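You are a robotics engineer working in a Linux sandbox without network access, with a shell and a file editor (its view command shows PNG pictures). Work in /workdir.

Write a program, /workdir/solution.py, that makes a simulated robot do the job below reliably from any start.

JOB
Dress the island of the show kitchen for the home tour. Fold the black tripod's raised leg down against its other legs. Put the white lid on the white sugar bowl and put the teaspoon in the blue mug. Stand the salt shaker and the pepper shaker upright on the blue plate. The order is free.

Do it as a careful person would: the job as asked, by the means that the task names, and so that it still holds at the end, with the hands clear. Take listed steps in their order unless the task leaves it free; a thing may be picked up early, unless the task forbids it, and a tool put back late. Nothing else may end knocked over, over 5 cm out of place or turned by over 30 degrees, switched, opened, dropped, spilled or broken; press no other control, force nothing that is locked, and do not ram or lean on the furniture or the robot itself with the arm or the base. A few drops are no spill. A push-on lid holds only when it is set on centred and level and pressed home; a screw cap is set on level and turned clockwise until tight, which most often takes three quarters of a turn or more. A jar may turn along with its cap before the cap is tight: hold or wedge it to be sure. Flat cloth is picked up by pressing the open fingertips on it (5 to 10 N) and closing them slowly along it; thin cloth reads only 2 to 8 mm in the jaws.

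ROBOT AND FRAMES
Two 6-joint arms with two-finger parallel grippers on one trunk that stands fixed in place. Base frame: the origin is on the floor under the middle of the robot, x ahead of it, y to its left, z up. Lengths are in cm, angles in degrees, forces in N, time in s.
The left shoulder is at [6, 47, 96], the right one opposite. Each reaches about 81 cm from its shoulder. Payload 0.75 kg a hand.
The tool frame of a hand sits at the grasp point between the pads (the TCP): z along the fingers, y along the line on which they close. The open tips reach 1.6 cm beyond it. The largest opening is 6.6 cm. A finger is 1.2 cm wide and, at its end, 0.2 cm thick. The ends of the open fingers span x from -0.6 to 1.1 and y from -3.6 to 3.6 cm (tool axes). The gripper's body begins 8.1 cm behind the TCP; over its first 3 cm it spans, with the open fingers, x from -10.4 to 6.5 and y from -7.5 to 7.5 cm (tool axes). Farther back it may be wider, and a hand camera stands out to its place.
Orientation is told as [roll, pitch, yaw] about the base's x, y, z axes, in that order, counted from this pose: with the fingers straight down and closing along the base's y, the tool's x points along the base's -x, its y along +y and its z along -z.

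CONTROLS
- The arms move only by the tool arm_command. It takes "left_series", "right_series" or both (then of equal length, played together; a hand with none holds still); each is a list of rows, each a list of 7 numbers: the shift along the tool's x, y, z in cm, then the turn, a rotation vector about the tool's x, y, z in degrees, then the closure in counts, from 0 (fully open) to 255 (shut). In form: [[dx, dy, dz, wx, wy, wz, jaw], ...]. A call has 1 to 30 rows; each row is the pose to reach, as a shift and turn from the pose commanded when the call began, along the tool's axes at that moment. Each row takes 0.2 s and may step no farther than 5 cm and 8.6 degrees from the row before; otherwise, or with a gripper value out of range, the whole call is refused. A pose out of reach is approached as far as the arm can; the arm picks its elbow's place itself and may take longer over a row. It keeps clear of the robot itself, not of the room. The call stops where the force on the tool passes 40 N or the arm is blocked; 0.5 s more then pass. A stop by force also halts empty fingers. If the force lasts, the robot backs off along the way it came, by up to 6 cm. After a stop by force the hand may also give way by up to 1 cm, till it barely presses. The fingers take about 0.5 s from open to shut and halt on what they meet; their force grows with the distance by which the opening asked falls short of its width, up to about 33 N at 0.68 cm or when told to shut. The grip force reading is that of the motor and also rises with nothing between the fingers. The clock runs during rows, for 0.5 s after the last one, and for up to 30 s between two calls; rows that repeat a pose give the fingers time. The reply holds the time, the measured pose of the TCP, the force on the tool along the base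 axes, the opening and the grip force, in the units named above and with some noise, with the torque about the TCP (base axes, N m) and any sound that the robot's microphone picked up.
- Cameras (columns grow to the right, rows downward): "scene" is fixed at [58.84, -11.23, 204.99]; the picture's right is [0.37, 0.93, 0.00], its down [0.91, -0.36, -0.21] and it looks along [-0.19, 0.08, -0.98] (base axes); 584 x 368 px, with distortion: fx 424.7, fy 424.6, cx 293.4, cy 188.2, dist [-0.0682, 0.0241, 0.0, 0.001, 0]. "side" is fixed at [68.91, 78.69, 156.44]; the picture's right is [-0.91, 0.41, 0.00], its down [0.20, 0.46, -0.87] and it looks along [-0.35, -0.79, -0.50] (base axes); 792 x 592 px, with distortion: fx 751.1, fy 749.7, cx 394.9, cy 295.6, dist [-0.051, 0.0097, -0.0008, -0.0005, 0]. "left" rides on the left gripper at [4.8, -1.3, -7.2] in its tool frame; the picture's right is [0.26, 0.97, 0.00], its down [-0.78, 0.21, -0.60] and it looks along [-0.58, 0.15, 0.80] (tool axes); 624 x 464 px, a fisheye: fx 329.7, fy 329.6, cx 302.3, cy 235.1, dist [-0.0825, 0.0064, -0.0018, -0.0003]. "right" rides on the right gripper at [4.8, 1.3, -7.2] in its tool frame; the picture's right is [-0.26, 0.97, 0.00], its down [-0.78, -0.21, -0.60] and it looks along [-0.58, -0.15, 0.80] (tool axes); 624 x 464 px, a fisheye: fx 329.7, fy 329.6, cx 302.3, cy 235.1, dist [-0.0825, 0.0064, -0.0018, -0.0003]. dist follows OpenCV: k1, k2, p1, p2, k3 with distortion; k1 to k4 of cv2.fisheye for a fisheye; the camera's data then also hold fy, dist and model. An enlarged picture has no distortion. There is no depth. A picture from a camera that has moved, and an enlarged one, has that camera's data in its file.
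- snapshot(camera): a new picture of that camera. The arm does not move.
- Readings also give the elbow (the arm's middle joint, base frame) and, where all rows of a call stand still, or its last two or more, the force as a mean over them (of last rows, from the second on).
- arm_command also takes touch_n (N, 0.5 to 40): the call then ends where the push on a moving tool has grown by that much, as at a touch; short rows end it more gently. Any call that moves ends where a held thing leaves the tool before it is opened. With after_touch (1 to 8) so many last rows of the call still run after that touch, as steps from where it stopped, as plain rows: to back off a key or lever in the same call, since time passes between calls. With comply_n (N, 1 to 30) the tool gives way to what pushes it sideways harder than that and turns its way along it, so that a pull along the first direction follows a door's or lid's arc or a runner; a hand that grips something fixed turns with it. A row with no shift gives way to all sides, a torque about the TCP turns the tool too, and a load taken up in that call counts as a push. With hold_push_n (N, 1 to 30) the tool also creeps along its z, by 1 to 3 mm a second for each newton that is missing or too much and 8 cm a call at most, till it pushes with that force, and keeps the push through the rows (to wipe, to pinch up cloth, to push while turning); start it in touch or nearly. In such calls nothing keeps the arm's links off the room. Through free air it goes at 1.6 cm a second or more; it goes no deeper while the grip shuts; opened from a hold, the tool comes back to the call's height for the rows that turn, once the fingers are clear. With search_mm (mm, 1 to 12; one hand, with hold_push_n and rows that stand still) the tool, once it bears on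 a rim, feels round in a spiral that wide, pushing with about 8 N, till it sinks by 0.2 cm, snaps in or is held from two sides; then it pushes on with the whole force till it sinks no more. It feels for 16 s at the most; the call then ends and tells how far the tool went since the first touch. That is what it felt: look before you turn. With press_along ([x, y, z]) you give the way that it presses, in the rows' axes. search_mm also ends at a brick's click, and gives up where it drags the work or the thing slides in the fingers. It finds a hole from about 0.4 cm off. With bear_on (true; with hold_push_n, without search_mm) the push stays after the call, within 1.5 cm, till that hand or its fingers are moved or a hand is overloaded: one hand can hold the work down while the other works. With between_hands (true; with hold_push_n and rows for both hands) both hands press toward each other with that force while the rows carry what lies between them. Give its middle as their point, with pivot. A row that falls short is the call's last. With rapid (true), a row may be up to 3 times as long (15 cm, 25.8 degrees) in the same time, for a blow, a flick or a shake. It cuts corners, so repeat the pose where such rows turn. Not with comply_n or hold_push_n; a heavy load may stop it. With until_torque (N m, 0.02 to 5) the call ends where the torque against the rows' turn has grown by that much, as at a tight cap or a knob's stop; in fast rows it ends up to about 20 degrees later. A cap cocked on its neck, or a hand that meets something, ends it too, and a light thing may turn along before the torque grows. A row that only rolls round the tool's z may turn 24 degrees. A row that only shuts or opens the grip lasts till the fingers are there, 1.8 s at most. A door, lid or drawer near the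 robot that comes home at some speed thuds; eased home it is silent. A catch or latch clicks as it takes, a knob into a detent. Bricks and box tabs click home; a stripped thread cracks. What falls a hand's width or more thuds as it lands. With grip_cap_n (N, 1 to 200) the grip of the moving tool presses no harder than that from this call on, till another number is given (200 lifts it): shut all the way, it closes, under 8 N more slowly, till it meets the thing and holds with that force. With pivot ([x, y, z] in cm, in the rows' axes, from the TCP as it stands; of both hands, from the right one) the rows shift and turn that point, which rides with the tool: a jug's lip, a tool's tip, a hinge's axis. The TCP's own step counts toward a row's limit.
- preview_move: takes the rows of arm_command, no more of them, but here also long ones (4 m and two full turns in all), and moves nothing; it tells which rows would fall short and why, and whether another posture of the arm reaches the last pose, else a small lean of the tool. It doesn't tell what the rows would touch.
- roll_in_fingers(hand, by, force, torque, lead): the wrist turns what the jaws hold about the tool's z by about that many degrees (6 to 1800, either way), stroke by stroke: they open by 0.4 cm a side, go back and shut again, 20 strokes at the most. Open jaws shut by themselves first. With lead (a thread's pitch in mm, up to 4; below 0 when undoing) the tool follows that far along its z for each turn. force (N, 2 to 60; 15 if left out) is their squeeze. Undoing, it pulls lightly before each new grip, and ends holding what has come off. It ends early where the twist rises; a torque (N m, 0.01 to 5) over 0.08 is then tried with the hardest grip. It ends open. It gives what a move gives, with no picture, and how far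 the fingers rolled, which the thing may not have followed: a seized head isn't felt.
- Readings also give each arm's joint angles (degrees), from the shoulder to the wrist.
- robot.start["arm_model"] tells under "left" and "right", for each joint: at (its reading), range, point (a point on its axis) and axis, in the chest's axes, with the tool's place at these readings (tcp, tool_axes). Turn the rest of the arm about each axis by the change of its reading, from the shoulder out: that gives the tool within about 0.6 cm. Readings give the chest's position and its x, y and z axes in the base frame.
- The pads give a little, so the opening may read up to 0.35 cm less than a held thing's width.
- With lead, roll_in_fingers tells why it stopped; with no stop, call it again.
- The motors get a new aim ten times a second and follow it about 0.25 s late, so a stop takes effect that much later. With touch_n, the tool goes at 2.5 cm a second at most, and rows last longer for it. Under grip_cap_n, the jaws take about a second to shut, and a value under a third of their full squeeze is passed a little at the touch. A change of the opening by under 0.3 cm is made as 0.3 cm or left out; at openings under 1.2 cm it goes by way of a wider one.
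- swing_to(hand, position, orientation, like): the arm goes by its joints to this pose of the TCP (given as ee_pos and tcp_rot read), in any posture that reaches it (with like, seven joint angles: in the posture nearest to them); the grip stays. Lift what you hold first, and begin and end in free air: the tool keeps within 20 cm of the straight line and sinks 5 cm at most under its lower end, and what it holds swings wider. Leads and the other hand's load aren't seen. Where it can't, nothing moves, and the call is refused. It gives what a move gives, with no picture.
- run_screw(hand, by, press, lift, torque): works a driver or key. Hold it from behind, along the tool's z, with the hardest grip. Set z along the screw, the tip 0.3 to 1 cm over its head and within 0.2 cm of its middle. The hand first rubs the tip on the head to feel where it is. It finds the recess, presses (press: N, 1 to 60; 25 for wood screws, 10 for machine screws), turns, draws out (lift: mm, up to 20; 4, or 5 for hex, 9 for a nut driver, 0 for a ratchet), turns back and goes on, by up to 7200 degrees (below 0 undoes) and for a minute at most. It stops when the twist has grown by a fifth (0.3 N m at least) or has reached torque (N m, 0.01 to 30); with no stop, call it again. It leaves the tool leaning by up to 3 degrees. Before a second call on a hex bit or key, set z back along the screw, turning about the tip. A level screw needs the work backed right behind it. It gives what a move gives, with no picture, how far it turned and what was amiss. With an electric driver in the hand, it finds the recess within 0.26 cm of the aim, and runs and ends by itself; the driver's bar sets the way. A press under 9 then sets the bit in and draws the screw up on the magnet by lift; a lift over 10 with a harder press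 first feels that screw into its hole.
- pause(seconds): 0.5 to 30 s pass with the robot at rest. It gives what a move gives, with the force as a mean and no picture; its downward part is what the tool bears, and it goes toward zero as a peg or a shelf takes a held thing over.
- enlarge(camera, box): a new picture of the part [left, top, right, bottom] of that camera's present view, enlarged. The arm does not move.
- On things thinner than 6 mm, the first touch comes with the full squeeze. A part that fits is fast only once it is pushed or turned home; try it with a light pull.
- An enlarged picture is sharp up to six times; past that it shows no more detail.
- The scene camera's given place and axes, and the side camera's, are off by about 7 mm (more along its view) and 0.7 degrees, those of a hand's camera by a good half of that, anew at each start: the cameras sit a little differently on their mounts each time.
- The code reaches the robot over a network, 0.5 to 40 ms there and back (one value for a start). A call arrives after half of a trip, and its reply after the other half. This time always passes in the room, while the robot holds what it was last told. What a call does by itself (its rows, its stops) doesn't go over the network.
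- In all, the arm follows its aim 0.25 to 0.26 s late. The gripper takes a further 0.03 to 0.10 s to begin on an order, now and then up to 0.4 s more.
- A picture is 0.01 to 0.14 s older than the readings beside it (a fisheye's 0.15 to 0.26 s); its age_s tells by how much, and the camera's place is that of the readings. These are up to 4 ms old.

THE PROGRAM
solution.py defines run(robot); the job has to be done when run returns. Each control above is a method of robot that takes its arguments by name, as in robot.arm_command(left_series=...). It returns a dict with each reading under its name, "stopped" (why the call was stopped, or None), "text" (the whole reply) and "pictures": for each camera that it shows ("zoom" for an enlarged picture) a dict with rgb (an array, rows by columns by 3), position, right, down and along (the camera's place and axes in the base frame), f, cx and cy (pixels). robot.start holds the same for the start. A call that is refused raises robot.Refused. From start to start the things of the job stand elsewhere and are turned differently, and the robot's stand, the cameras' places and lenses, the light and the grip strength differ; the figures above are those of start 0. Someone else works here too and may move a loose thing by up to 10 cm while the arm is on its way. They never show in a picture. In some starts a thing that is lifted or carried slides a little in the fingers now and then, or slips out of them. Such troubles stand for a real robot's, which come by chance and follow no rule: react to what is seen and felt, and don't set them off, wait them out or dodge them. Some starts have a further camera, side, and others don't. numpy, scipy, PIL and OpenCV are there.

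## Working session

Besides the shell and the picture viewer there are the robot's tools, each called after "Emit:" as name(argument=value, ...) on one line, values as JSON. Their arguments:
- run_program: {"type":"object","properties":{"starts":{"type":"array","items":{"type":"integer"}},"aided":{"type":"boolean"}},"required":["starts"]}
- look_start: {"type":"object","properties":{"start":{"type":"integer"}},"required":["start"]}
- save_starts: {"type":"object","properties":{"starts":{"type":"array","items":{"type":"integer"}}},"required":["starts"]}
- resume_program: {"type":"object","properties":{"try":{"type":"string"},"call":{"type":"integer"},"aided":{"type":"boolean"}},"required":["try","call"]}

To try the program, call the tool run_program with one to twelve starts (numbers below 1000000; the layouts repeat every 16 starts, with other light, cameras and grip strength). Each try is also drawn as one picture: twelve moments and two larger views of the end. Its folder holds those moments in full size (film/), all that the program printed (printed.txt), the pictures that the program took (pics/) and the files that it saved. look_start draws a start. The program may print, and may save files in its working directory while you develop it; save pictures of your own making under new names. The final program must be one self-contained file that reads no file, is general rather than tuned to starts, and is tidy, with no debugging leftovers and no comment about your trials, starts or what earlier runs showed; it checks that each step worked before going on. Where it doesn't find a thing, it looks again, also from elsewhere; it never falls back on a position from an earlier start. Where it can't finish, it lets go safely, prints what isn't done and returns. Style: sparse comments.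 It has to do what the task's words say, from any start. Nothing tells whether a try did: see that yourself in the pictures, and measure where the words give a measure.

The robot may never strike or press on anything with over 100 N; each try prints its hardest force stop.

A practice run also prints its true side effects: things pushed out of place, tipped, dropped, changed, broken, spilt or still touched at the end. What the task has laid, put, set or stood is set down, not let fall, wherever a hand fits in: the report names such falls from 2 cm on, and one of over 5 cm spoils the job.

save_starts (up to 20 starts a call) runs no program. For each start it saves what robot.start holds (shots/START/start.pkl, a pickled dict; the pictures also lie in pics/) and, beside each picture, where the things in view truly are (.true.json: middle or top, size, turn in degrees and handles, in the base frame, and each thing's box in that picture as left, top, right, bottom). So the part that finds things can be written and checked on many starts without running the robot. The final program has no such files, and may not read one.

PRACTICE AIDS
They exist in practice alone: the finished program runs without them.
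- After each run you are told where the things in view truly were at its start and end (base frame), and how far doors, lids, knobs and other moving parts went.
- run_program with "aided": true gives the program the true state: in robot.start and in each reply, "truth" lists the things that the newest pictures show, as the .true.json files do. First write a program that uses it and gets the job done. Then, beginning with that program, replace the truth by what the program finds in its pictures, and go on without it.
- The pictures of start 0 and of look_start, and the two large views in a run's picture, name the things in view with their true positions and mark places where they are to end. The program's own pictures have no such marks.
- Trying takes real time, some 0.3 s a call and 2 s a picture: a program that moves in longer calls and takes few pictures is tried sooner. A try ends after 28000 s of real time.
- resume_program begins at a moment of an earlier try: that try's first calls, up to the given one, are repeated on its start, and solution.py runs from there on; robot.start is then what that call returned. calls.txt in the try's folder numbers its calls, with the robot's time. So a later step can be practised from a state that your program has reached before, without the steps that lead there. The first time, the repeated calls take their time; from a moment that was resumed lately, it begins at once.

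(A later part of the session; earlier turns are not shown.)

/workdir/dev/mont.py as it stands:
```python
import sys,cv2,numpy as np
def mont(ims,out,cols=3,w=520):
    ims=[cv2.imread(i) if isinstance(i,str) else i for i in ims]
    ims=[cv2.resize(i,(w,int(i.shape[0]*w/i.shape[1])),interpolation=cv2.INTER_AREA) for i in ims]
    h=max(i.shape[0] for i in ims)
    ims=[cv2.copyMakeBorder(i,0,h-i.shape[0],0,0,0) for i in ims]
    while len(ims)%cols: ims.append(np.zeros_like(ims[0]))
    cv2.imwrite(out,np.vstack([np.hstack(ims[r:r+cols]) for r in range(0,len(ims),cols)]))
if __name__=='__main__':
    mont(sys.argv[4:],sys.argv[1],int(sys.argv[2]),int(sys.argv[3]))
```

Emit:
run_program(starts=[3,12,13,7,9,10])

```text
start 3: the program ran to its end; ended at 1194 s after 630 calls; force stops 0; side effects: none; picture: runs/023_start3/film.png
truly, at the start (base frame, cm): third tripod leg middle [33.1, 7.7, 102.1], turned to 45.0 degrees (shut 0.0, open 52.0); sugar bowl lid middle [44.3, -8.6, 93.3], turned 86.0 degrees; sugar bowl middle [58.4, -4.4, 94.7], turned 122.0 degrees; teaspoon middle [31.9, -11.2, 92.2], turned -89.0 degrees; mug blue top [45.8, -27.3, 92.2], turned 145.0 degrees; pepper shaker middle [45.7, 36.5, 95.9], turned 72.0 degrees; side plate top [63.0, 28.4, 92.1], turned -89.0 degrees; salt shaker middle [44.9, 45.6, 95.9], turned 50.0 degrees; first tripod leg middle [30.4, 11.5, 93.0], turned to 7.7 degrees (shut 0.0, open 52.0); second tripod leg middle [30.8, 7.2, 92.8], turned to 2.2 degrees (shut 0.0, open 52.0); mug middle [44.3, -26.3, 96.2], turned 145.0 degrees; dial middle [57.5, -40.0, 96.3], turned to 0.0 degrees (shut 0.0, open 355.0); phone tripod middle [49.1, 11.0, 94.8], turned 97.0 degrees; price card middle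 [57.5, -56.0, 96.2], turned -93.0 degrees; kitchen timer middle [57.5, -40.0, 93.2], turned -90.0 degrees; tripod extension middle [54.0, 11.5, 95.1], slid to 0.0 (shut 0.0, open 15.0)
truly, at the end (base frame, cm): third tripod leg middle [30.5, 8.2, 95.2], turned to -0.0 degrees (shut 0.0, open 52.0); sugar bowl lid middle [44.3, -8.6, 93.3], turned 86.0 degrees; sugar bowl middle [58.4, -4.4, 94.7], turned 122.0 degrees; teaspoon middle [31.9, -11.2, 92.2], turned -89.0 degrees; mug blue top [45.8, -27.3, 92.2], turned 145.0 degrees; pepper shaker middle [65.6, 29.8, 96.5], turned 74.0 degrees; side plate top [63.0, 28.4, 92.1], turned -89.0 degrees; salt shaker middle [60.0, 28.3, 96.5], turned 10.0 degrees; price card middle [57.5, -56.0, 96.2], turned -93.0 degrees
truly, parts that move: third tripod leg turns from 0 (shut) to 52 (open) degrees: 45 at the start, -0 to 45 on the way, -0 at the end; first tripod leg turns from 0 (shut) to 52 (open) degrees: 7.7 at the start, 7.7 to 8.3 on the way, 8.1 at the end; second tripod leg turns from 0 (shut) to 52 (open) degrees: 2.2 at the start, 0 to 2.2 on the way, 0 at the end; dial turns from 0 (shut) to 355 (open) degrees: 0 at the start, 0 to 0 on the way, 0 at the end; tripod extension slides from 0 (shut) to 150 (open) mm: 0 at the start, 0 to 0.1 on the way, 0.1 at the end; toaster browning dial turns from 0 (shut) to 250 (open) degrees: 100 at the start, 100 to 100 on the way, 100 at the end; toaster cancel button slides from 0 (shut) to 2 (open) mm: -0 at the start, -0 to -0 on the way, -0 at the end; tripod thumb screw turns from 0 (shut) to 120 (open) degrees: 0 at the start, 0 to 0 on the way, 0 at the end
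Trying to stand a toppled shaker up: no safe way found to set the shaker down
Not done: put the lid on the bowl; put the teaspoon in the mug

start 12: the program ran to its end; ended at 785 s after 387 calls; force stops 0; side effects: none; picture: runs/023_start12/film.png
truly, at the start (base frame, cm): third tripod leg middle [33.1, 17.7, 102.1], turned to 45.0 degrees (shut 0.0, open 52.0); sugar bowl lid middle [36.4, 8.8, 93.3], turned -47.0 degrees; sugar bowl middle [66.3, 8.1, 94.7], turned -58.0 degrees; teaspoon middle [32.8, -12.3, 92.2], turned 69.0 degrees; mug blue top [45.0, -8.7, 92.2], turned -102.0 degrees; pepper shaker middle [31.1, 35.1, 95.9], turned 104.0 degrees; side plate top [53.6, 49.5, 92.1], turned -48.0 degrees; salt shaker middle [34.3, 46.4, 95.9], turned -102.0 degrees; first tripod leg middle [30.4, 21.5, 93.0], turned to 7.7 degrees (shut 0.0, open 52.0); second tripod leg middle [30.8, 17.2, 92.8], turned to 2.2 degrees (shut 0.0, open 52.0); phone tripod middle [49.1, 21.0, 94.8], turned 97.0 degrees; price card middle [57.5, -46.0, 96.2], turned -93.0 degrees; tripod extension middle [54.0, 21.5, 95.1], slid to 0.0 (shut 0.0, open 15.0); dial middle [57.5, -30.0, 96.3], turned to 0.0 degrees (shut 0.0, open 355.0); kitchen timer middle [57.5, -30.0, 93.2], turned -90.0 degrees; lid middle [70.0, -53.0, 112.5], turned -90.0 degrees
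truly, at the end (base frame, cm): third tripod leg middle [30.5, 18.2, 95.2], turned to -0.0 degrees (shut 0.0, open 52.0); sugar bowl lid middle [36.4, 8.8, 93.3], turned -47.0 degrees; sugar bowl middle [66.3, 8.1, 94.7], turned -58.0 degrees; teaspoon middle [32.8, -12.3, 92.2], turned 69.0 degrees; mug blue top [45.0, -8.7, 92.2], turned -102.0 degrees; pepper shaker middle [52.2, 52.0, 96.5], turned 132.0 degrees; side plate top [53.6, 49.5, 92.1], turned -48.0 degrees; salt shaker middle [53.6, 46.6, 96.5], turned -37.0 degrees; mobile phone middle [38.0, -88.0, 91.9], turned -90.0 degrees; side plate middle [53.6, 49.5, 92.5], turned -48.0 degrees; price card middle [57.5, -46.0, 96.2], turned -93.0 degrees
truly, parts that move: third tripod leg turns from 0 (shut) to 52 (open) degrees: 45 at the start, -0 to 45 on the way, -0 at the end; first tripod leg turns from 0 (shut) to 52 (open) degrees: 7.7 at the start, 7.6 to 8.2 on the way, 8.1 at the end; second tripod leg turns from 0 (shut) to 52 (open) degrees: 2.2 at the start, 0.4 to 2.2 on the way, 0.4 at the end; tripod extension slides from 0 (shut) to 150 (open) mm: 0 at the start, 0 to 0.1 on the way, 0.1 at the end; dial turns from 0 (shut) to 355 (open) degrees: 0 at the start, 0 to 0 on the way, 0 at the end; toaster browning dial turns from 0 (shut) to 250 (open) degrees: 100 at the start, 100 to 100 on the way, 100 at the end; tripod thumb screw turns from 0 (shut) to 120 (open) degrees: 0 at the start, 0 to 0 on the way, 0 at the end; phone clamp jaw slides from 0 (shut) to 28 (open) mm: -0 at the start, -0 to -0 on the way, -0 at the end
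Not done: put the lid on the bowl; put the teaspoon in the mug

start 13: the program ran to its end; ended at 1096 s after 510 calls; force stops 0; side effects: none; picture: runs/023_start13/film.png
truly, at the start (base frame, cm): third tripod leg middle [33.1, -12.3, 102.1], turned to 45.0 degrees (shut 0.0, open 52.0); sugar bowl lid middle [41.5, -20.6, 93.3], turned -116.0 degrees; sugar bowl middle [54.2, -22.0, 94.7], turned -162.0 degrees; teaspoon middle [34.2, -33.1, 92.2], turned 27.0 degrees; mug blue top [44.9, -47.1, 92.2], turned -62.0 degrees; pepper shaker middle [34.8, 4.8, 95.9], turned 39.0 degrees; side plate top [57.0, 6.9, 92.1], turned -11.0 degrees; salt shaker middle [51.3, 24.4, 95.9], turned 122.0 degrees; second tripod leg middle [30.8, -12.8, 92.8], turned to 2.2 degrees (shut 0.0, open 52.0); first tripod leg middle [30.4, -8.5, 93.0], turned to 7.7 degrees (shut 0.0, open 52.0); phone tripod middle [49.1, -9.0, 94.8], turned 97.0 degrees; mug middle [45.7, -48.7, 96.2], turned -62.0 degrees; tripod extension middle [54.0, -8.5, 95.1], slid to 0.0 (shut 0.0, open 15.0)
truly, at the end (base frame, cm): third tripod leg middle [30.5, -11.5, 95.3], turned to -0.0 degrees (shut 0.0, open 52.0); sugar bowl lid middle [41.5, -20.6, 93.3], turned -116.0 degrees; sugar bowl middle [54.2, -22.0, 94.7], turned -162.0 degrees; teaspoon middle [34.2, -33.1, 92.2], turned 27.0 degrees; mug blue top [44.9, -47.1, 92.2], turned -62.0 degrees; pepper shaker middle [59.9, 6.9, 96.5], turned 155.0 degrees; side plate top [57.0, 6.9, 92.1], turned -11.0 degrees; salt shaker middle [54.3, 7.0, 96.5], turned 77.0 degrees; mug middle [45.7, -48.7, 96.2], turned -62.0 degrees; dial middle [57.5, -60.0, 96.3], turned to 0.0 degrees (shut 0.0, open 355.0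); price card middle [57.5, -76.0, 96.2], turned -93.0 degrees; kitchen timer middle [57.5, -60.0, 93.2], turned -90.0 degrees
truly, parts that move: third tripod leg turns from 0 (shut) to 52 (open) degrees: 45 at the start, -0 to 45 on the way, -0 at the end; second tripod leg turns from 0 (shut) to 52 (open) degrees: 2.2 at the start, 1.2 to 2.2 on the way, 1.2 at the end; first tripod leg turns from 0 (shut) to 52 (open) degrees: 7.7 at the start, 7.5 to 7.7 on the way, 7.5 at the end; tripod extension slides from 0 (shut) to 150 (open) mm: 0 at the start, 0 to 0 on the way, 0 at the end; dial turns from 0 (shut) to 355 (open) degrees: 0 at the start, 0 to 0 on the way, 0 at the end; tripod thumb screw turns from 0 (shut) to 120 (open) degrees: 0 at the start, 0 to 0 on the way, 0 at the end; phone clamp jaw slides from 0 (shut) to 28 (open) mm: -0 at the start, -0 to -0 on the way, -0 at the end; tripod head turns from 0 (shut) to 85 (open) degrees: 85 at the start, 85 to 85 on the way, 85 at the end
Trying to stand a toppled shaker up: the shaker is not where it was
Trying to stand a toppled shaker up: the shaker does not come to rest
Going on although no safe way found to set the shaker down
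Going on although no safe way found to set the shaker down
Not done: put the lid on the bowl; put the teaspoon in the mug

start 7: the program ran to its end; ended at 790 s after 347 calls; force stops 0; side effects: none; picture: runs/023_start7/film.png
truly, at the start (base frame, cm): third tripod leg middle [38.1, 2.7, 102.1], turned to 45.0 degrees (shut 0.0, open 52.0); sugar bowl lid middle [55.7, -9.6, 93.3], turned -1.0 degrees; sugar bowl middle [70.5, -9.9, 94.7], turned 163.0 degrees; teaspoon middle [37.9, -6.1, 92.2], turned -117.0 degrees; mug blue top [51.3, -25.6, 92.2], turned -116.0 degrees; pepper shaker middle [43.9, 23.8, 95.9], turned 72.0 degrees; side plate top [62.4, 30.2, 92.1], turned 8.0 degrees; salt shaker middle [36.2, 24.9, 95.9], turned -59.0 degrees; mug middle [50.5, -27.2, 96.2], turned -116.0 degrees; dial middle [62.5, -45.0, 96.3], turned to 0.0 degrees (shut 0.0, open 355.0); kitchen timer middle [62.5, -45.0, 93.2], turned -90.0 degrees; price card middle [62.5, -61.0, 96.2], turned -93.0 degrees; side plate middle [62.4, 30.2, 92.5], turned 8.0 degrees
truly, at the end (base frame, cm): third tripod leg middle [35.5, 3.4, 95.2], turned to -0.0 degrees (shut 0.0, open 52.0); sugar bowl lid middle [55.7, -9.6, 93.3], turned -1.0 degrees; sugar bowl middle [70.5, -9.9, 94.7], turned 163.0 degrees; teaspoon middle [37.9, -6.1, 92.2], turned -117.0 degrees; mug blue top [51.3, -25.6, 92.2], turned -116.0 degrees; pepper shaker middle [63.9, 32.6, 96.5], turned 115.0 degrees; side plate top [62.4, 30.2, 92.1], turned 8.0 degrees; salt shaker middle [60.0, 28.8, 96.5], turned 13.0 degrees
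truly, parts that move: third tripod leg turns from 0 (shut) to 52 (open) degrees: 45 at the start, -0 to 45 on the way, -0 at the end; dial turns from 0 (shut) to 355 (open) degrees: 0 at the start, 0 to 0 on the way, 0 at the end; first tripod leg turns from 0 (shut) to 52 (open) degrees: 7.7 at the start, 7.4 to 7.7 on the way, 7.4 at the end; tripod extension slides from 0 (shut) to 150 (open) mm: 0 at the start, 0 to 0.1 on the way, 0.1 at the end; second tripod leg turns from 0 (shut) to 52 (open) degrees: 2.2 at the start, 0.8 to 2.2 on the way, 0.8 at the end; tripod thumb screw turns from 0 (shut) to 120 (open) degrees: 0 at the start, 0 to 0 on the way, 0 at the end; phone clamp jaw slides from 0 (shut) to 28 (open) mm: -0 at the start, -0 to -0 on the way, -0 at the end; tripod head turns from 0 (shut) to 85 (open) degrees: 85 at the start, 85 to 85 on the way, 85 at the end
Not done: put the lid on the bowl; put the teaspoon in the mug

start 9: the program ran to its end; ended at 747 s after 336 calls; force stops 0; side effects: pepper shaker tipped; picture: runs/023_start9/film.png
truly, at the start (base frame, cm): third tripod leg middle [38.1, -7.3, 102.1], turned to 45.0 degrees (shut 0.0, open 52.0); sugar bowl lid middle [44.8, -15.6, 93.3], turned -124.0 degrees; sugar bowl middle [70.4, -16.9, 94.7], turned -168.0 degrees; teaspoon middle [38.1, -33.6, 92.2], turned 30.0 degrees; mug blue top [52.2, -29.3, 92.2], turned -81.0 degrees; pepper shaker middle [40.7, 18.6, 95.9], turned -20.0 degrees; side plate top [57.8, 28.4, 92.1], turned 103.0 degrees; salt shaker middle [41.7, 32.0, 95.9], turned -134.0 degrees; first tripod leg middle [35.4, -3.5, 93.0], turned to 7.7 degrees (shut 0.0, open 52.0); mug middle [52.5, -31.1, 96.2], turned -81.0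 degrees; second tripod leg middle [35.8, -7.8, 92.8], turned to 2.2 degrees (shut 0.0, open 52.0); dial middle [62.5, -55.0, 96.3], turned to 0.0 degrees (shut 0.0, open 355.0); kitchen timer middle [62.5, -55.0, 93.2], turned -90.0 degrees; phone tripod middle [54.1, -4.0, 94.8], turned 97.0 degrees; tripod extension middle [59.0, -3.5, 95.1], slid to 0.0 (shut 0.0, open 15.0); price card middle [62.5, -71.0, 96.2], turned -93.0 degrees
truly, at the end (base frame, cm): third tripod leg middle [35.5, -6.5, 95.2], turned to -0.0 degrees (shut 0.0, open 52.0); sugar bowl lid middle [44.8, -15.6, 93.3], turned -124.0 degrees; sugar bowl middle [70.4, -16.9, 94.7], turned -168.0 degrees; teaspoon middle [38.1, -33.6, 92.2], turned 30.0 degrees; mug blue top [52.2, -29.3, 92.2], turned -81.0 degrees; pepper shaker middle [53.2, 0.3, 93.3], turned 110.0 degrees; side plate top [57.8, 28.4, 92.1], turned 103.0 degrees; salt shaker middle [57.9, 25.4, 96.5], turned -107.0 degrees
truly, parts that move: third tripod leg turns from 0 (shut) to 52 (open) degrees: 45 at the start, -0 to 45 on the way, -0 at the end; first tripod leg turns from 0 (shut) to 52 (open) degrees: 7.7 at the start, 7.1 to 7.7 on the way, 7.1 at the end; second tripod leg turns from 0 (shut) to 52 (open) degrees: 2.2 at the start, 1.1 to 2.2 on the way, 1.1 at the end; dial turns from 0 (shut) to 355 (open) degrees: 0 at the start, 0 to 0 on the way, 0 at the end; tripod extension slides from 0 (shut) to 150 (open) mm: 0 at the start, 0 to 0.1 on the way, 0 at the end; tripod thumb screw turns from 0 (shut) to 120 (open) degrees: 0 at the start, 0 to 0 on the way, 0 at the end; phone clamp jaw slides from 0 (shut) to 28 (open) mm: -0 at the start, -0 to -0 on the way, -0 at the end; tripod head turns from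 0 (shut) to 85 (open) degrees: 85 at the start, 85 to 85 on the way, 85 at the end
Trying to stand a toppled shaker up: no safe way found to carry the shaker
Trying to stand a toppled shaker up: no safe way found to carry the shaker
Trying to stand a toppled shaker up: no safe way found to carry the shaker
Trying to stand a toppled shaker up: no safe way found to carry the shaker
Not done: put the lid on the bowl; put the teaspoon in the mug; stand a toppled shaker up; stand the second shaker on the plate

start 10: the program ran to its end; ended at 804 s after 391 calls; force stops 0; side effects: pepper shaker tipped; picture: runs/023_start10/film.png
truly, at the start (base frame, cm): third tripod leg middle [38.1, -7.3, 102.1], turned to 45.0 degrees (shut 0.0, open 52.0); sugar bowl lid middle [57.1, -16.1, 93.3], turned 14.0 degrees; sugar bowl middle [69.0, -19.6, 94.7], turned 167.0 degrees; teaspoon middle [41.9, -29.9, 92.2], turned 125.0 degrees; mug blue top [53.0, -31.0, 92.2], turned -90.0 degrees; pepper shaker middle [43.6, 12.1, 95.9], turned -8.0 degrees; side plate top [62.3, 28.8, 92.1], turned 162.0 degrees; salt shaker middle [41.6, 21.2, 95.9], turned 165.0 degrees; second tripod leg middle [35.8, -7.8, 92.8], turned to 2.2 degrees (shut 0.0, open 52.0); first tripod leg middle [35.4, -3.5, 93.0], turned to 7.7 degrees (shut 0.0, open 52.0); phone tripod middle [54.1, -4.0, 94.8], turned 97.0 degrees; mug middle [53.0, -32.8, 96.2], turned -90.0 degrees; tripod extension middle [59.0, -3.5, 95.1], slid to 0.0 (shut 0.0, open 15.0)
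truly, at the end (base frame, cm): third tripod leg middle [35.5, -6.4, 95.2], turned to -0.0 degrees (shut 0.0, open 52.0); sugar bowl lid middle [57.1, -16.1, 93.3], turned 14.0 degrees; sugar bowl middle [69.0, -19.6, 94.7], turned 167.0 degrees; teaspoon middle [41.9, -29.9, 92.2], turned 125.0 degrees; mug blue top [53.0, -31.0, 92.2], turned -90.0 degrees; pepper shaker middle [50.4, 25.4, 93.4], turned -14.0 degrees; side plate top [62.3, 28.8, 92.1], turned 161.0 degrees; salt shaker middle [62.3, 25.9, 96.5], turned 166.0 degrees
truly, parts that move: third tripod leg turns from 0 (shut) to 52 (open) degrees: 45 at the start, -0 to 45 on the way, -0 at the end; second tripod leg turns from 0 (shut) to 52 (open) degrees: 2.2 at the start, 1 to 2.2 on the way, 1 at the end; first tripod leg turns from 0 (shut) to 52 (open) degrees: 7.7 at the start, 6.8 to 7.7 on the way, 6.8 at the end; tripod extension slides from 0 (shut) to 150 (open) mm: 0 at the start, 0 to 0 on the way, 0 at the end; tripod thumb screw turns from 0 (shut) to 120 (open) degrees: 0 at the start, 0 to 0 on the way, 0 at the end; phone clamp jaw slides from 0 (shut) to 28 (open) mm: -0 at the start, -0 to -0 on the way, -0 at the end; tripod head turns from 0 (shut) to 85 (open) degrees: 85 at the start, 85 to 85 on the way, 85 at the end; dial turns from 0 (shut) to 355 (open) degrees: 0 at the start, 0 to 0 on the way, 0 at the end
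Trying to stand a toppled shaker up: no safe way found to carry the shaker
Trying to stand a toppled shaker up: no safe way found to carry the shaker
Trying to stand a toppled shaker up: no safe way found to carry the shaker
Trying to stand a toppled shaker up: no safe way found to carry the shaker
Not done: put the lid on the bowl; put the teaspoon in the mug; stand a toppled shaker up; stand the second shaker on the plate
```

```bash
cd /workdir; for s in 3 13; do echo == $s; grep -v "follow\|jaw\|SURVEY" runs/023_start$s/log.txt | cut -c1-190 | sed -n '14,90p' | grep -v "confirm plate" | head -62; done
```

```text
== 3
 468/ 314   held shaker #13,14 [0.44 0.5 ] -> [0.74 0.84] moved [ 0.1   0.11 -0.01] turn 0.0 at [45.08 45.69 93.16] axis [ 0.01 -0.01  1.  ] gap 3.77
 468/ 314 DELIVER [55.96 56.89 93.4 ] 0.0 13
 574/ 343 FOLD left
 603/ 393   confirm tripod #16 [0.68] shift [-0.02  0.04] 0.1
 607/ 395   confirm tripod #17 [0.73] shift [ 0.02 -0.01] 0.0
 627/ 407   FOLDED True [ 0.3  -0.43  2.33] #18,19 [0.81, 0.74, 0.62] tripod [39.97  9.95 91.5 ] 6.24
 718/ 420 PLAN shaker None None
 739/ 420 PLAN shaker None ('left', np.float64(6.7), 0)
 781/ 477   confirm shaker #21,22 [0.66 0.57] shift [0.01 0.04] 0.3
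 786/ 481   confirm shaker #23 [0.62] shift [-0.   -0.05] 0.3
 791/ 484   confirm shaker #24 [0.57] shift [ 0.06 -0.11] 0.2
 800/ 490   held shaker #25,26 [ 0.23 -0.02] -> [0.62 0.14] moved [-0.07  0.26 -0.17] turn 0.0 at [58.48 52.53 93.19] axis [ 0.5  -0.86 -0.05] gap 3.68
 801/ 490 DELIVER [51.47 52.4  91.7 ] 3.0 11
 826/ 509   held shaker #27,28 [0.6  0.16] -> [0.62 0.17] moved [-0.01  0.01 -0.06] turn 0.0 at [51.47 52.43 93.18] axis [ 0.49 -0.87 -0.05] gap 3.68
 836/ 514   held shaker #29,30 [0.53 0.1 ] -> [0.59 0.1 ] moved [-0.    0.03  0.  ] turn 0.0 at [51.43 52.45 92.8 ] axis [ 0.49 -0.87 -0.05] gap 3.68
 846/ 520   held shaker #31,32 [0.59 0.17] -> [0.62 0.2 ] moved [ 0.01 -0.02  0.02] turn 0.0 at [51.38 52.32 91.56] axis [ 0.49 -0.87 -0.04] gap 3.68
 846/ 520   SET_DOWN True apart 0.18
 940/ 535 PLAN shaker None ('left', np.float64(2.7), 24)
 967/ 581   confirm shaker #34,35 [0.73 0.43] shift [ 0.09 -0.06] 0.8
 972/ 585   confirm shaker #36 [0.66] shift [0.02 0.01] 0.0
 979/ 590   confirm shaker #37 [0.66] shift [0. 0.] 0.0
 989/ 596   held shaker #38,39 [0.35 0.07] -> [0.59 0.05] moved [ 0.1   0.07 -0.04] turn 0.0 at [51.52 52.13 93.18] axis [ 0.48 -0.88 -0.05] gap 3.69
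 989/ 596 DELIVER [52.28 50.49 96.19] 0.2 34
1013/ 615   held shaker #40,41 [0.42 0.61] -> [0.64 0.63] moved [-0.02  0.02 -0.08] turn 0.0 at [52.29 50.55 97.95] axis [ 0. -0.  1.] gap 3.69
1020/ 619   held shaker #42,43 [0.53 0.61] -> [0.65 0.67] moved [0.02 0.07 0.06] turn 0.0 at [52.34 50.58 97.23] axis [0. 0. 1.] gap 3.69
1030/ 626   held shaker #44,45 [0.57 0.62] -> [0.69 0.63] moved [-0.05 -0.01 -0.03] turn 0.0 at [52.22 50.44 96.2 ] axis [0. 0. 1.] gap 3.69
1030/ 626   SET_DOWN True apart 0.10
1100/ 641 PLAN shaker None None
1128/ 641 PLAN shaker None ('left', np.float64(8.5), 25)
1156/ 689   confirm shaker #47,48 [0.37 0.35] shift [ 0.02 -0.06] 2.3
1161/ 694   confirm shaker #49 [0.38] shift [ 0.04 -0.1 ] 1.9
1166/ 698   confirm shaker #50 [0.42] shift [-0.02  0.11] 0.9
1176/ 704   held shaker #51,52 [ 0.24 -0.02] -> [ 0.46 -0.01] moved [ 0.07 -0.19 -0.09] turn 0.0 at [60.51 45.04 93.08] axis [ 0.87  0.49 -0.05] gap 3.67
1177/ 704 DELIVER [46.26 41.27 91.7 ] 3.5 18
1194/ 716   held shaker #53,54 [0.39 0.07] -> [0.51 0.1 ] moved [ 0.   -0.05  0.05] turn 0.0 at [46.41 41.16 93.54] axis [ 0.88  0.48 -0.04] gap 3.67
1205/ 719   held shaker #55,56 [0.47 0.04] -> [0.51 0.04] moved [ 0.02  0.02 -0.05] turn 0.0 at [46.22 41.24 92.61] axis [ 0.87  0.48 -0.05] gap 3.67
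1216/ 725   held shaker #57,58 [0.44 0.06] -> [0.47 0.08] moved [ 0.01 -0.06 -0.03] turn 0.0 at [46.2  41.18 91.49] axis [ 0.87  0.48 -0.05] gap 3.67
1216/ 725   SET_DOWN True apart 0.24
1287/ 742 PLAN shaker None ('left', np.float64(3.0), 24)
1310/ 782   confirm shaker #60,61 [0.49 0.51] shift [ 0.01 -0.02] 3.5
1315/ 788   confirm shaker #62 [0.46] shift [-0.01 -0.02] 0.6
1319/ 791   confirm shaker #63 [0.47] shift [-0.04  0.04] 1.7
1328/ 797   held shaker #64,65 [0.38 0.36] -> [0.46 0.47] moved [-0.05  0.02  0.09] turn 0.0 at [45.77 41.88 93.32] axis [ 0.86  0.51 -0.05] gap 3.71
1328/ 797 DELIVER [45.82 43.78 96.19] 0.2 36
1351/ 817   held shaker #66,67 [0.29 0.33] -> [0.33 0.6 ] moved [ 0.18  0.17 -0.04] turn 0.0 at [45.86 43.98 97.8 ] axis [0.01 0.   1.  ] gap 3.71
1360/ 822   held shaker #68,69 [0.33 0.4 ] -> [0.43 0.68] moved [ 0.08 -0.41 -0.04] turn 9.6 at [45.88 43.27 97.12] axis [-0.01  0.17  0.99] gap 3.71
1360/ 822   SET_DOWN False apart 1.82
1363/ 826 TROUBLE in plan_delivery no safe way found to set the shaker down
1363/ 826 DELIVER [45.88 41.88 91.7 ] 0.1 26
1380/ 840   held shaker #70,71 [0.3  0.19] -> [0.4  0.14] moved [ 0.14 -0.16  0.22] turn 0.0 at [45.96 41.73 93.66] axis [-0.53  0.85 -0.05] gap 3.71
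1387/ 844   held shaker #72,73 [0.22 0.13] -> [0.48 0.51] moved [-0.32  0.25 -0.51] turn 11.1 at [45.61 42.2  92.28] axis [-0.51  0.85  0.14] gap 3.71
1387/ 844   SET_DOWN False apart 0.66
1389/ 848 DELIVER [45.88 41.88 91.7 ] 0.0 12
1399/ 854   held shaker #74,75 [0.48 0.32] -> [0.53 0.32] moved [-0.01 -0.03 -0.02] turn 0.0 at [45.9  41.89 93.4 ] axis [-0.88  0.47 -0.04] gap 3.71
1406/ 858   held shaker #76,77 [0.47 0.39] -> [0.5 0.4] moved [ 0.   -0.02  0.01] turn 0.0 at [45.87 41.78 92.67] axis [-0.88  0.47 -0.04] gap 3.71
1414/ 863   held shaker #78,79 [0.39 0.39] -> [0.47 0.33] moved [0.02 0.05 0.04] turn 0.0 at [45.84 41.94 91.63] axis [-0.88  0.48 -0.05] gap 3.71
1414/ 863   SET_DOWN True apart 0.10
1473/ 881 PLAN shaker None ('left', np.float64(2.4), 34)
1496/ 921   confirm shaker #81,82 [0.44 0.47] shift [ 0.04 -0.06] 0.6
1501/ 925   confirm shaker #83 [0.48] shift [0.03 0.01] 0.3
1506/ 928   confirm shaker #84 [0.46] shift [-0.01 -0.01] 1.6
1515/ 934   held shaker #85,86 [0.44 0.48] -> [0.44 0.59] moved [-0.09  0.01  0.02] turn 0.0 at [45.61 41.66 93.3 ] axis [-0.87  0.49 -0.04] gap 3.72
== 13
 479/ 320   held shaker #13,14 [0.47 0.52] -> [0.6  0.57] moved [-0.03 -0.02 -0.07] turn 0.0 at [35.32  4.91 92.93] axis [-0.   -0.01  1.  ] gap 3.8
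 479/ 320 DELIVER [59.48  7.56 93.8 ] 0.0 21
 593/ 353 FOLD right
 627/ 402   confirm tripod #16 [0.83] shift [-0.12  0.18] 0.7
 631/ 406   confirm tripod #17 [0.86] shift [ 0.05 -0.02] 0.1
 654/ 419   FOLDED True [0.28 0.07 8.49] #18,19 [0.79, 0.73, 0.55] tripod [40.53 -9.93 91.5 ] 6.33
 731/ 433 PLAN shaker None ('right', np.float64(12.8), 56)
 766/ 482   PERCH [56.65  2.84 92.82] [ 0.07 -0.01  1.  ]
 767/ 482   confirm shaker #21,22 [0.31 0.66] shift [0.03 0.01] 1.3
 786/ 501   confirm shaker #23 [0.27] shift [-0.2   0.02] 0.7
 800/ 515   confirm FAILED shaker #24 [0.13]
 905/ 562 PLAN shaker None ('right', np.float64(12.8), 56)
 940/ 609   PERCH [56.46  3.02 91.91] [ 0.14 -0.14  0.98]
 941/ 609   confirm shaker #26,27 [0.32 0.77] shift [-0.02 -0.04] 1.0
 955/ 624   confirm shaker #28 [0.54] shift [-0.74  0.07] 0.1
 965/ 634   confirm shaker #29 [0.68] shift [-0.22 -0.05] 1.5
 979/ 644   held shaker #30,31 [0.26 0.12] -> [0.78 0.06] moved [ 0.12  0.08 -0.09] turn 0.0 at [55.48  3.06 92.99] axis [-0.98 -0.19  0.08] gap 3.6
 979/ 644 DELIVER [43.3   0.56 96.19] 1.2 42
1031/ 695   held shaker #32,33 [0.57 0.05] -> [0.89 0.05] moved [ 0.05 -0.03  0.25] turn 0.0 at [43.35  0.53 98.16] axis [-0.  0.  1.] gap 3.6
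1038/ 698   held shaker #34,35 [0.8  0.03] -> [0.9  0.01] moved [ 0.01  0.03 -0.01] turn 0.0 at [43.24  0.6  97.19] axis [0. 0. 1.] gap 3.6
1046/ 703   held shaker #36,37 [0.89 0.1 ] -> [0.9  0.09] moved [ 0.01  0.01 -0.03] turn 0.0 at [43.46  0.76 97.17] axis [-0.01 -0.02  1.  ] gap 3.6
1046/ 703   SET_DOWN False apart 1.01
1049/ 707 DELIVER [43.3   4.56 96.19] 1.2 5
1056/ 710   held shaker #38,39 [0.53 0.03] -> [0.83 0.03] moved [ 0.06 -0.03  0.04] turn 0.0 at [43.35  4.47 98.04] axis [-0. -0.  1.] gap 3.6
1062/ 713   held shaker #40,41 [0.65 0.07] -> [0.77 0.08] moved [-0.04  0.01 -0.01] turn 0.0 at [43.27  4.63 97.18] axis [ 0. -0.  1.] gap 3.6
1069/ 718   held shaker #42,43 [0.62 0.01] -> [ 0.73 -0.01] moved [-0.06  0.08 -0.15] turn 0.0 at [43.25  4.95 97.05] axis [-0.01 -0.02  1.  ] gap 3.6
1069/ 718   SET_DOWN False apart 0.95
1072/ 722 DELIVER [43.3   4.56 96.19] 1.2 3
1080/ 723   held shaker #44,45 [0.59 0.04] -> [0.78 0.03] moved [ 0.09 -0.01  0.17] turn 0.0 at [43.35  4.51 97.87] axis [0. 0. 1.] gap 3.6
1088/ 726   held shaker #46,47 [0.74 0.05] -> [0.76 0.05] moved [-0.    0.   -0.06] turn 0.0 at [43.25  4.53 97.29] axis [-0. -0.  1.] gap 3.6
1099/ 731   held shaker #48,49 [0.69 0.01] -> [0.7  0.04] moved [ 0.02 -0.01  0.05] turn 0.0 at [43.38  4.75 97.25] axis [-0.   -0.02  1.  ] gap 3.6
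1099/ 731   SET_DOWN False apart 1.06
1101/ 735 DELIVER [43.3   4.56 96.19] 1.2 3
1107/ 736   held shaker #50,51 [0.58 0.04] -> [0.78 0.07] moved [-0.05 -0.   -0.03] turn 0.0 at [43.33  4.6  97.93] axis [ 0. -0.  1.] gap 3.6
1114/ 741   held shaker #52,53 [0.7  0.04] -> [0.77 0.05] moved [ 0.05  0.01 -0.01] turn 0.0 at [43.32  4.62 97.23] axis [0. 0. 1.] gap 3.6
1121/ 746   held shaker #54,55 [0.48 0.01] -> [ 0.7  -0.02] moved [-0.03  0.06 -0.03] turn 0.0 at [43.29  4.87 97.19] axis [-0.01 -0.02  1.  ] gap 3.6
1121/ 746   SET_DOWN False apart 1.04
1124/ 749 DELIVER [43.3   4.56 96.19] 1.2 3
1131/ 751   held shaker #56,57 [0.53 0.01] -> [0.83 0.01] moved [ 0.01 -0.04  0.02] turn 0.0 at [43.32  4.44 98.18] axis [-0. -0.  1.] gap 3.6
1139/ 754   held shaker #58,59 [0.56 0.06] -> [0.77 0.06] moved [-0.02 -0.04 -0.07] turn 0.0 at [43.22  4.59 97.29] axis [-0. -0.  1.] gap 3.6
1151/ 759   held shaker #60,61 [ 0.35 -0.02] -> [ 0.72 -0.02] moved [0.04 0.08 0.06] turn 0.0 at [43.54  4.79 97.21] axis [-0.   -0.02  1.  ] gap 3.6
1151/ 759   SET_DOWN False apart 1.07
1154/ 763 DELIVER [43.3   4.56 96.19] 1.2 3
1163/ 764   held shaker #62,63 [0.56 0.01] -> [0.79 0.02] moved [-0.03 -0.06 -0.03] turn 0.0 at [43.13  4.48 97.97] axis [-0.  0.  1.] gap 3.6
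1170/ 768   held shaker #64,65 [0.73 0.04] -> [0.78 0.05] moved [-0.01  0.02 -0.01] turn 0.0 at [43.26  4.53 97.12] axis [0. 0. 1.] gap 3.6
1181/ 776   held shaker #66,67 [0.38 0.01] -> [0.72 0.  ] moved [ 0.05  0.07 -0.01] turn 0.0 at [43.56  4.97 97.18] axis [-0.01 -0.02  1.  ] gap 3.6
1181/ 776   SET_DOWN False apart 1.12
1184/ 779 DELIVER [43.3   4.56 96.19] 1.2 3
1189/ 781   held shaker #68,69 [0.62 0.01] -> [0.76 0.04] moved [-0.03 -0.04  0.04] turn 0.0 at [43.23  4.43 97.92] axis [0. 0. 1.] gap 3.6
1196/ 784   held shaker #70,71 [0.72 0.04] -> [0.75 0.06] moved [-0.01  0.01 -0.03] turn 0.0 at [43.27  4.55 97.3 ] axis [ 0. -0.  1.] gap 3.6
1204/ 789   held shaker #72,73 [ 0.41 -0.01] -> [ 0.65 -0.02] moved [0.07 0.08 0.09] turn 0.0 at [43.48  4.96 97.3 ] axis [-0.   -0.02  1.  ] gap 3.6
1204/ 789   SET_DOWN False apart 1.19
1207/ 792 TROUBLE in plan_delivery no safe way found to set the shaker down
1207/ 792 TROUBLE in plan_delivery no safe way found to set the shaker down
1280/ 812 PLAN shaker None ('left', np.float64(2.6), 34)
1306/ 854   confirm shaker #75,76 [0.62 0.61] shift [ 0.03 -0.03] 1.0
1309/ 858   confirm shaker #77 [0.69] shift [0.   0.06] 1.8
1313/ 861   confirm shaker #78 [0.69] shift [-0.01  0.01] 0.1
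1324/ 866   held shaker #79,80 [0.51 0.59] -> [0.55 0.59] moved [-0.09  0.01  0.  ] turn 0.0 at [50.33 33.95 93.18] axis [ 0.07  1.   -0.05] gap 3.73
1324/ 866 DELIVER [51.43 35.52 96.19] 0.1 35
1347/ 888   held shaker #81,82 [0.27 0.28] -> [0.54 0.45] moved [ 0.08 -0.02 -0.11] turn 0.0 at [51.49 35.54 97.88] axis [-0.  0.  1.] gap 3.73
1353/ 891   held shaker #83,84 [0.53 0.35] -> [0.55 0.43] moved [-0.02  0.04  0.01] turn 0.0 at [51.42 35.56 97.28] axis [-0. -0.  1.] gap 3.73
```

```bash
cd /workdir; for s in 10 9; do echo == $s; grep "SURVEY\|PLAN" runs/023_start$s/log.txt | cut -c1-330 | tail -12 | grep -o "PLAN.*\|'plate.*"; done; python dev/mont.py dev/m.png 2 900 $(ls runs/023_start9/s*.jpg | tail -1) $(ls runs/023_start10/s*.jpg | tail -1)
```

```text
== 10
'plate': [61.93, 29.49], 'shakers': [[54.62, 41.39, 91.5]], 'toppled': [[50.13, 25.93, 91.5]]}
PLAN shaker None None
PLAN shaker None None
'plate': [61.93, 29.49], 'shakers': [[54.62, 41.39, 91.5]], 'toppled': [[50.14, 25.93, 91.5]]}
PLAN shaker None None
PLAN shaker None None
'plate': [61.93, 29.49], 'shakers': [[54.62, 41.39, 91.5]], 'toppled': [[50.14, 25.93, 91.5]]}
PLAN shaker None None
PLAN shaker None None
'plate': [61.93, 29.49], 'shakers': [[54.62, 41.39, 91.5]], 'toppled': [[50.12, 25.93, 91.5]]}
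PLAN shaker plate ('left', np.float64(0.4), 44)
'plate': [61.93, 29.49], 'shakers': [[61.9, 26.51, 92.1]], 'toppled': [[50.13, 26.02, 91.5]]}
== 9
'plate': [57.91, 28.15], 'shakers': [[49.24, 43.49, 91.5]], 'toppled': [[53.23, -0.04, 91.5]]}
PLAN shaker None None
PLAN shaker None None
'plate': [57.91, 28.15], 'shakers': [[49.24, 43.49, 91.5]], 'toppled': [[53.21, 0.01, 91.5]]}
PLAN shaker None None
PLAN shaker None None
'plate': [57.91, 28.15], 'shakers': [[49.24, 43.48, 91.5]], 'toppled': [[53.21, 0.01, 91.5]]}
PLAN shaker None None
PLAN shaker None None
'plate': [57.91, 28.15], 'shakers': [[49.24, 43.39, 91.5]], 'toppled': [[53.21, 0.01, 91.5]]}
PLAN shaker plate ('left', np.float64(0.4), 44)
'plate': [57.91, 28.14], 'shakers': [[57.96, 25.17, 92.1]], 'toppled': [[53.23, -0.04, 91.5]]}
```

View /workdir/dev/m.png

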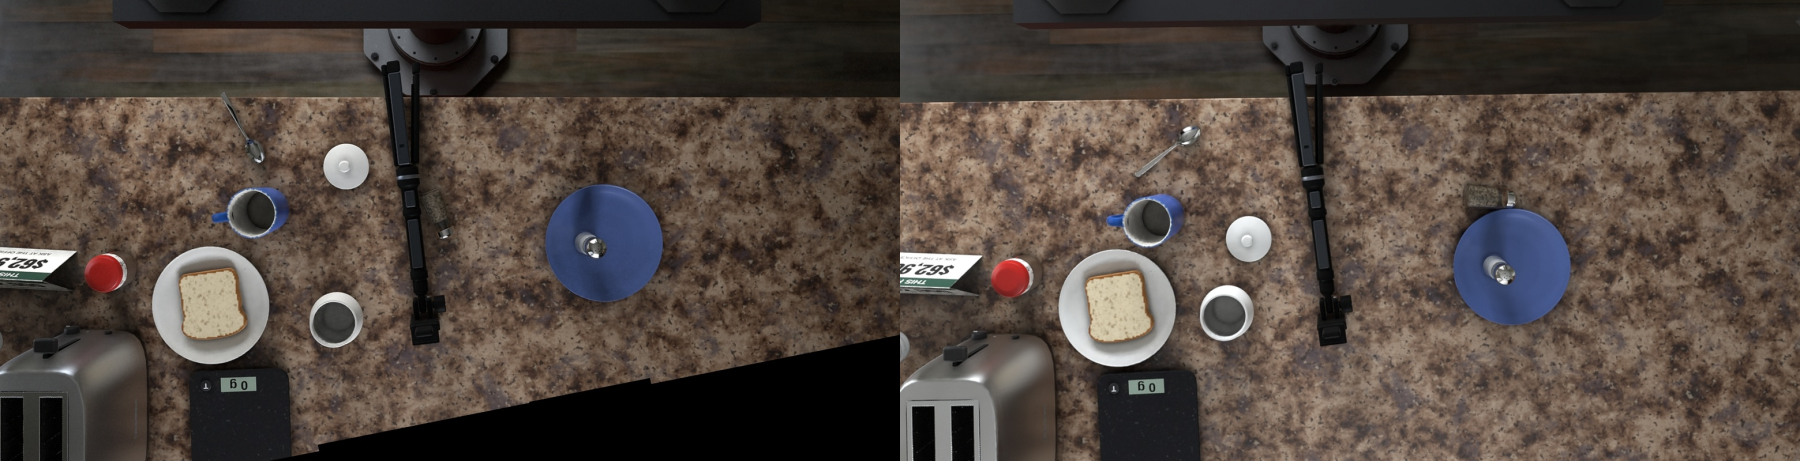

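```bash
cd /workdir; R=runs/023_start13; awk '{split($0,a,"/"); if (a[1]+0>=1025 && a[1]+0<=1072 || a[1]+0>=1200 && a[1]+0<=1225) print}' $R/log.txt | cut -c1-170;  python dev/mont.py dev/m.png 3 600 $R/v034.jpg $R/v035.jpg $R/v036.jpg $R/v037.jpg $R/v042.jpg $R/v043.jpg
```

```text
1025/ 692    follow r 3 at [ 44.32  -1.67 101.87] err [-0.03  0.08  0.37] q [ 48  31  57   7  67 128] F [20 23  5] gap 3.6
1026/ 693    follow r 3 at [ 43.18  -1.84 100.62] err [ 0.01 -0.04  0.15] q [ 47  30  62  12  64 134] F [20 21  4] gap 3.6
1028/ 695    follow r 3 at [42.42 -1.83 98.52] err [ 0.03 -0.02 -0.13] q [ 47  29  68  17  61 136] F [2 3 6] gap 3.6
1031/ 695   held shaker #32,33 [0.57 0.05] -> [0.89 0.05] moved [ 0.05 -0.03  0.25] turn 0.0 at [43.35  0.53 98.16] axis [-0.  0.  1.] gap 3.6
1034/ 698    follow r 3 at [42.28 -1.77 97.61] err [-0.07  0.01 -0.09] q [ 47  29  69  17  59 136] F [4 2 5] gap 3.6
1038/ 698   held shaker #34,35 [0.8  0.03] -> [0.9  0.01] moved [ 0.01  0.03 -0.01] turn 0.0 at [43.24  0.6  97.19] axis [0. 0. 1.] gap 3.6
1040/ 701    follow r 1 at [42.31 -1.77 97.6 ] err [-0.02  0.04 -0.11] q [ 47  29  69  17  59 135] F [16 17 -1] gap 3.6
1042/ 703    follow r 6 at [42.47 -1.62 97.55] err [0.14 0.19 1.04] q [ 46  29  70  18  57 135] F [ 2  1 11] gap 3.6
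1046/ 703   held shaker #36,37 [0.89 0.1 ] -> [0.9  0.09] moved [ 0.01  0.01 -0.03] turn 0.0 at [43.46  0.76 97.17] axis [-0.01 -0.02  1.  ] gap 3.6
1046/ 703   SET_DOWN False apart 1.01
1049/ 707    follow r 4 at [42.43 -1.97 98.35] err [ 0.01 -0.14 -0.17] q [ 46  28  70  18  58 135] F [  3   4 -10] gap 3.6
1049/ 707 DELIVER [43.3   4.56 96.19] 1.2 5
1051/ 709    follow r 3 at [42.36  0.85 98.5 ] err [-0.07  0.    0.04] q [ 49  34  60  16  62 139] F [-16 -20  -7] gap 3.6
1052/ 710    follow r 2 at [42.29  2.12 98.45] err [-0.03 -0.07  0.01] q [ 50  36  57  15  63 141] F [-17 -21  -6] gap 3.6
1056/ 710   held shaker #38,39 [0.53 0.03] -> [0.83 0.03] moved [ 0.06 -0.03  0.04] turn 0.0 at [43.35  4.47 98.04] axis [-0. -0.  1.] gap 3.6
1058/ 713    follow r 3 at [42.27  2.26 97.6 ] err [ 0.01  0.05 -0.1 ] q [ 50  36  57  15  62 141] F [7 6 8] gap 3.6
1062/ 713   held shaker #40,41 [0.65 0.07] -> [0.77 0.08] moved [-0.04  0.01 -0.01] turn 0.0 at [43.27  4.63 97.18] axis [ 0. -0.  1.] gap 3.6
1063/ 716    follow r 1 at [42.19  2.24 97.66] err [-0.11  0.04 -0.05] q [ 50  36  57  15  63 141] F [  0  -1 -10] gap 3.6
1065/ 718    follow r 7 at [42.3   2.5  97.56] err [0.   0.3  1.05] q [ 50  36  58  16  61 140] F [10 11 18] gap 3.6
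1069/ 718   held shaker #42,43 [0.62 0.01] -> [ 0.73 -0.01] moved [-0.06  0.08 -0.15] turn 0.0 at [43.25  4.95 97.05] axis [-0.01 -0.02  1.  ] gap 3.6
1069/ 718   SET_DOWN False apart 0.95
1072/ 722    follow r 4 at [42.22  2.27 98.69] err [-0.07  0.16  0.25] q [ 50  35  58  15  62 141] F [10 10 -5] gap 3.6
1072/ 722 DELIVER [43.3   4.56 96.19] 1.2 3
1200/ 789    follow r 6 at [42.38  2.38 97.67] err [0.1  0.31 1.06] q [ 50  36  59  16  61 140] F [10 11 16] gap 3.6
1204/ 789   held shaker #72,73 [ 0.41 -0.01] -> [ 0.65 -0.02] moved [0.07 0.08 0.09] turn 0.0 at [43.48  4.96 97.3 ] axis [-0.   -0.02  1.  ] gap 3.6
1204/ 789   SET_DOWN False apart 1.19
1206/ 792    follow r 3 at [42.25  1.93 98.47] err [ 0.04 -0.01  0.06] q [ 49  34  60  16  61 140] F [18 22  0] gap 3.6
1207/ 792 TROUBLE in plan_delivery no safe way found to set the shaker down
1207/ 792 TROUBLE in plan_delivery no safe way found to set the shaker down
1210/ 795    follow r 6 at [42.42  2.13 97.62] err [0.18 0.2  0.97] q [ 49  35  61  17  58 138] F [ 3  5 13] gap 3.6
1211/ 796    jaw 4.1 -> 4.09 0.1
1211/ 797    jaw 5.6 -> 5.58 0.1
1213/ 800    follow r 8 at [ 42.1   -0.58 101.07] err [0.07 0.06 0.27] q [ 47  29  64  17  62 138] F [14 16  0] gap 5.58
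1215/ 802    follow r 8 at [ 41.53  -3.16 105.42] err [-0.13  0.05  0.12] q [ 46  24  64  16  67 138] F [ 0  1 -9] gap 5.58
1222/ 812    follow r 39 at [ 23.02 -63.95 118.  ] err [0.02 0.05 0.  ] q [-44 -19  86  -3 114  -1] F [10 -7 10] gap 5.58
```

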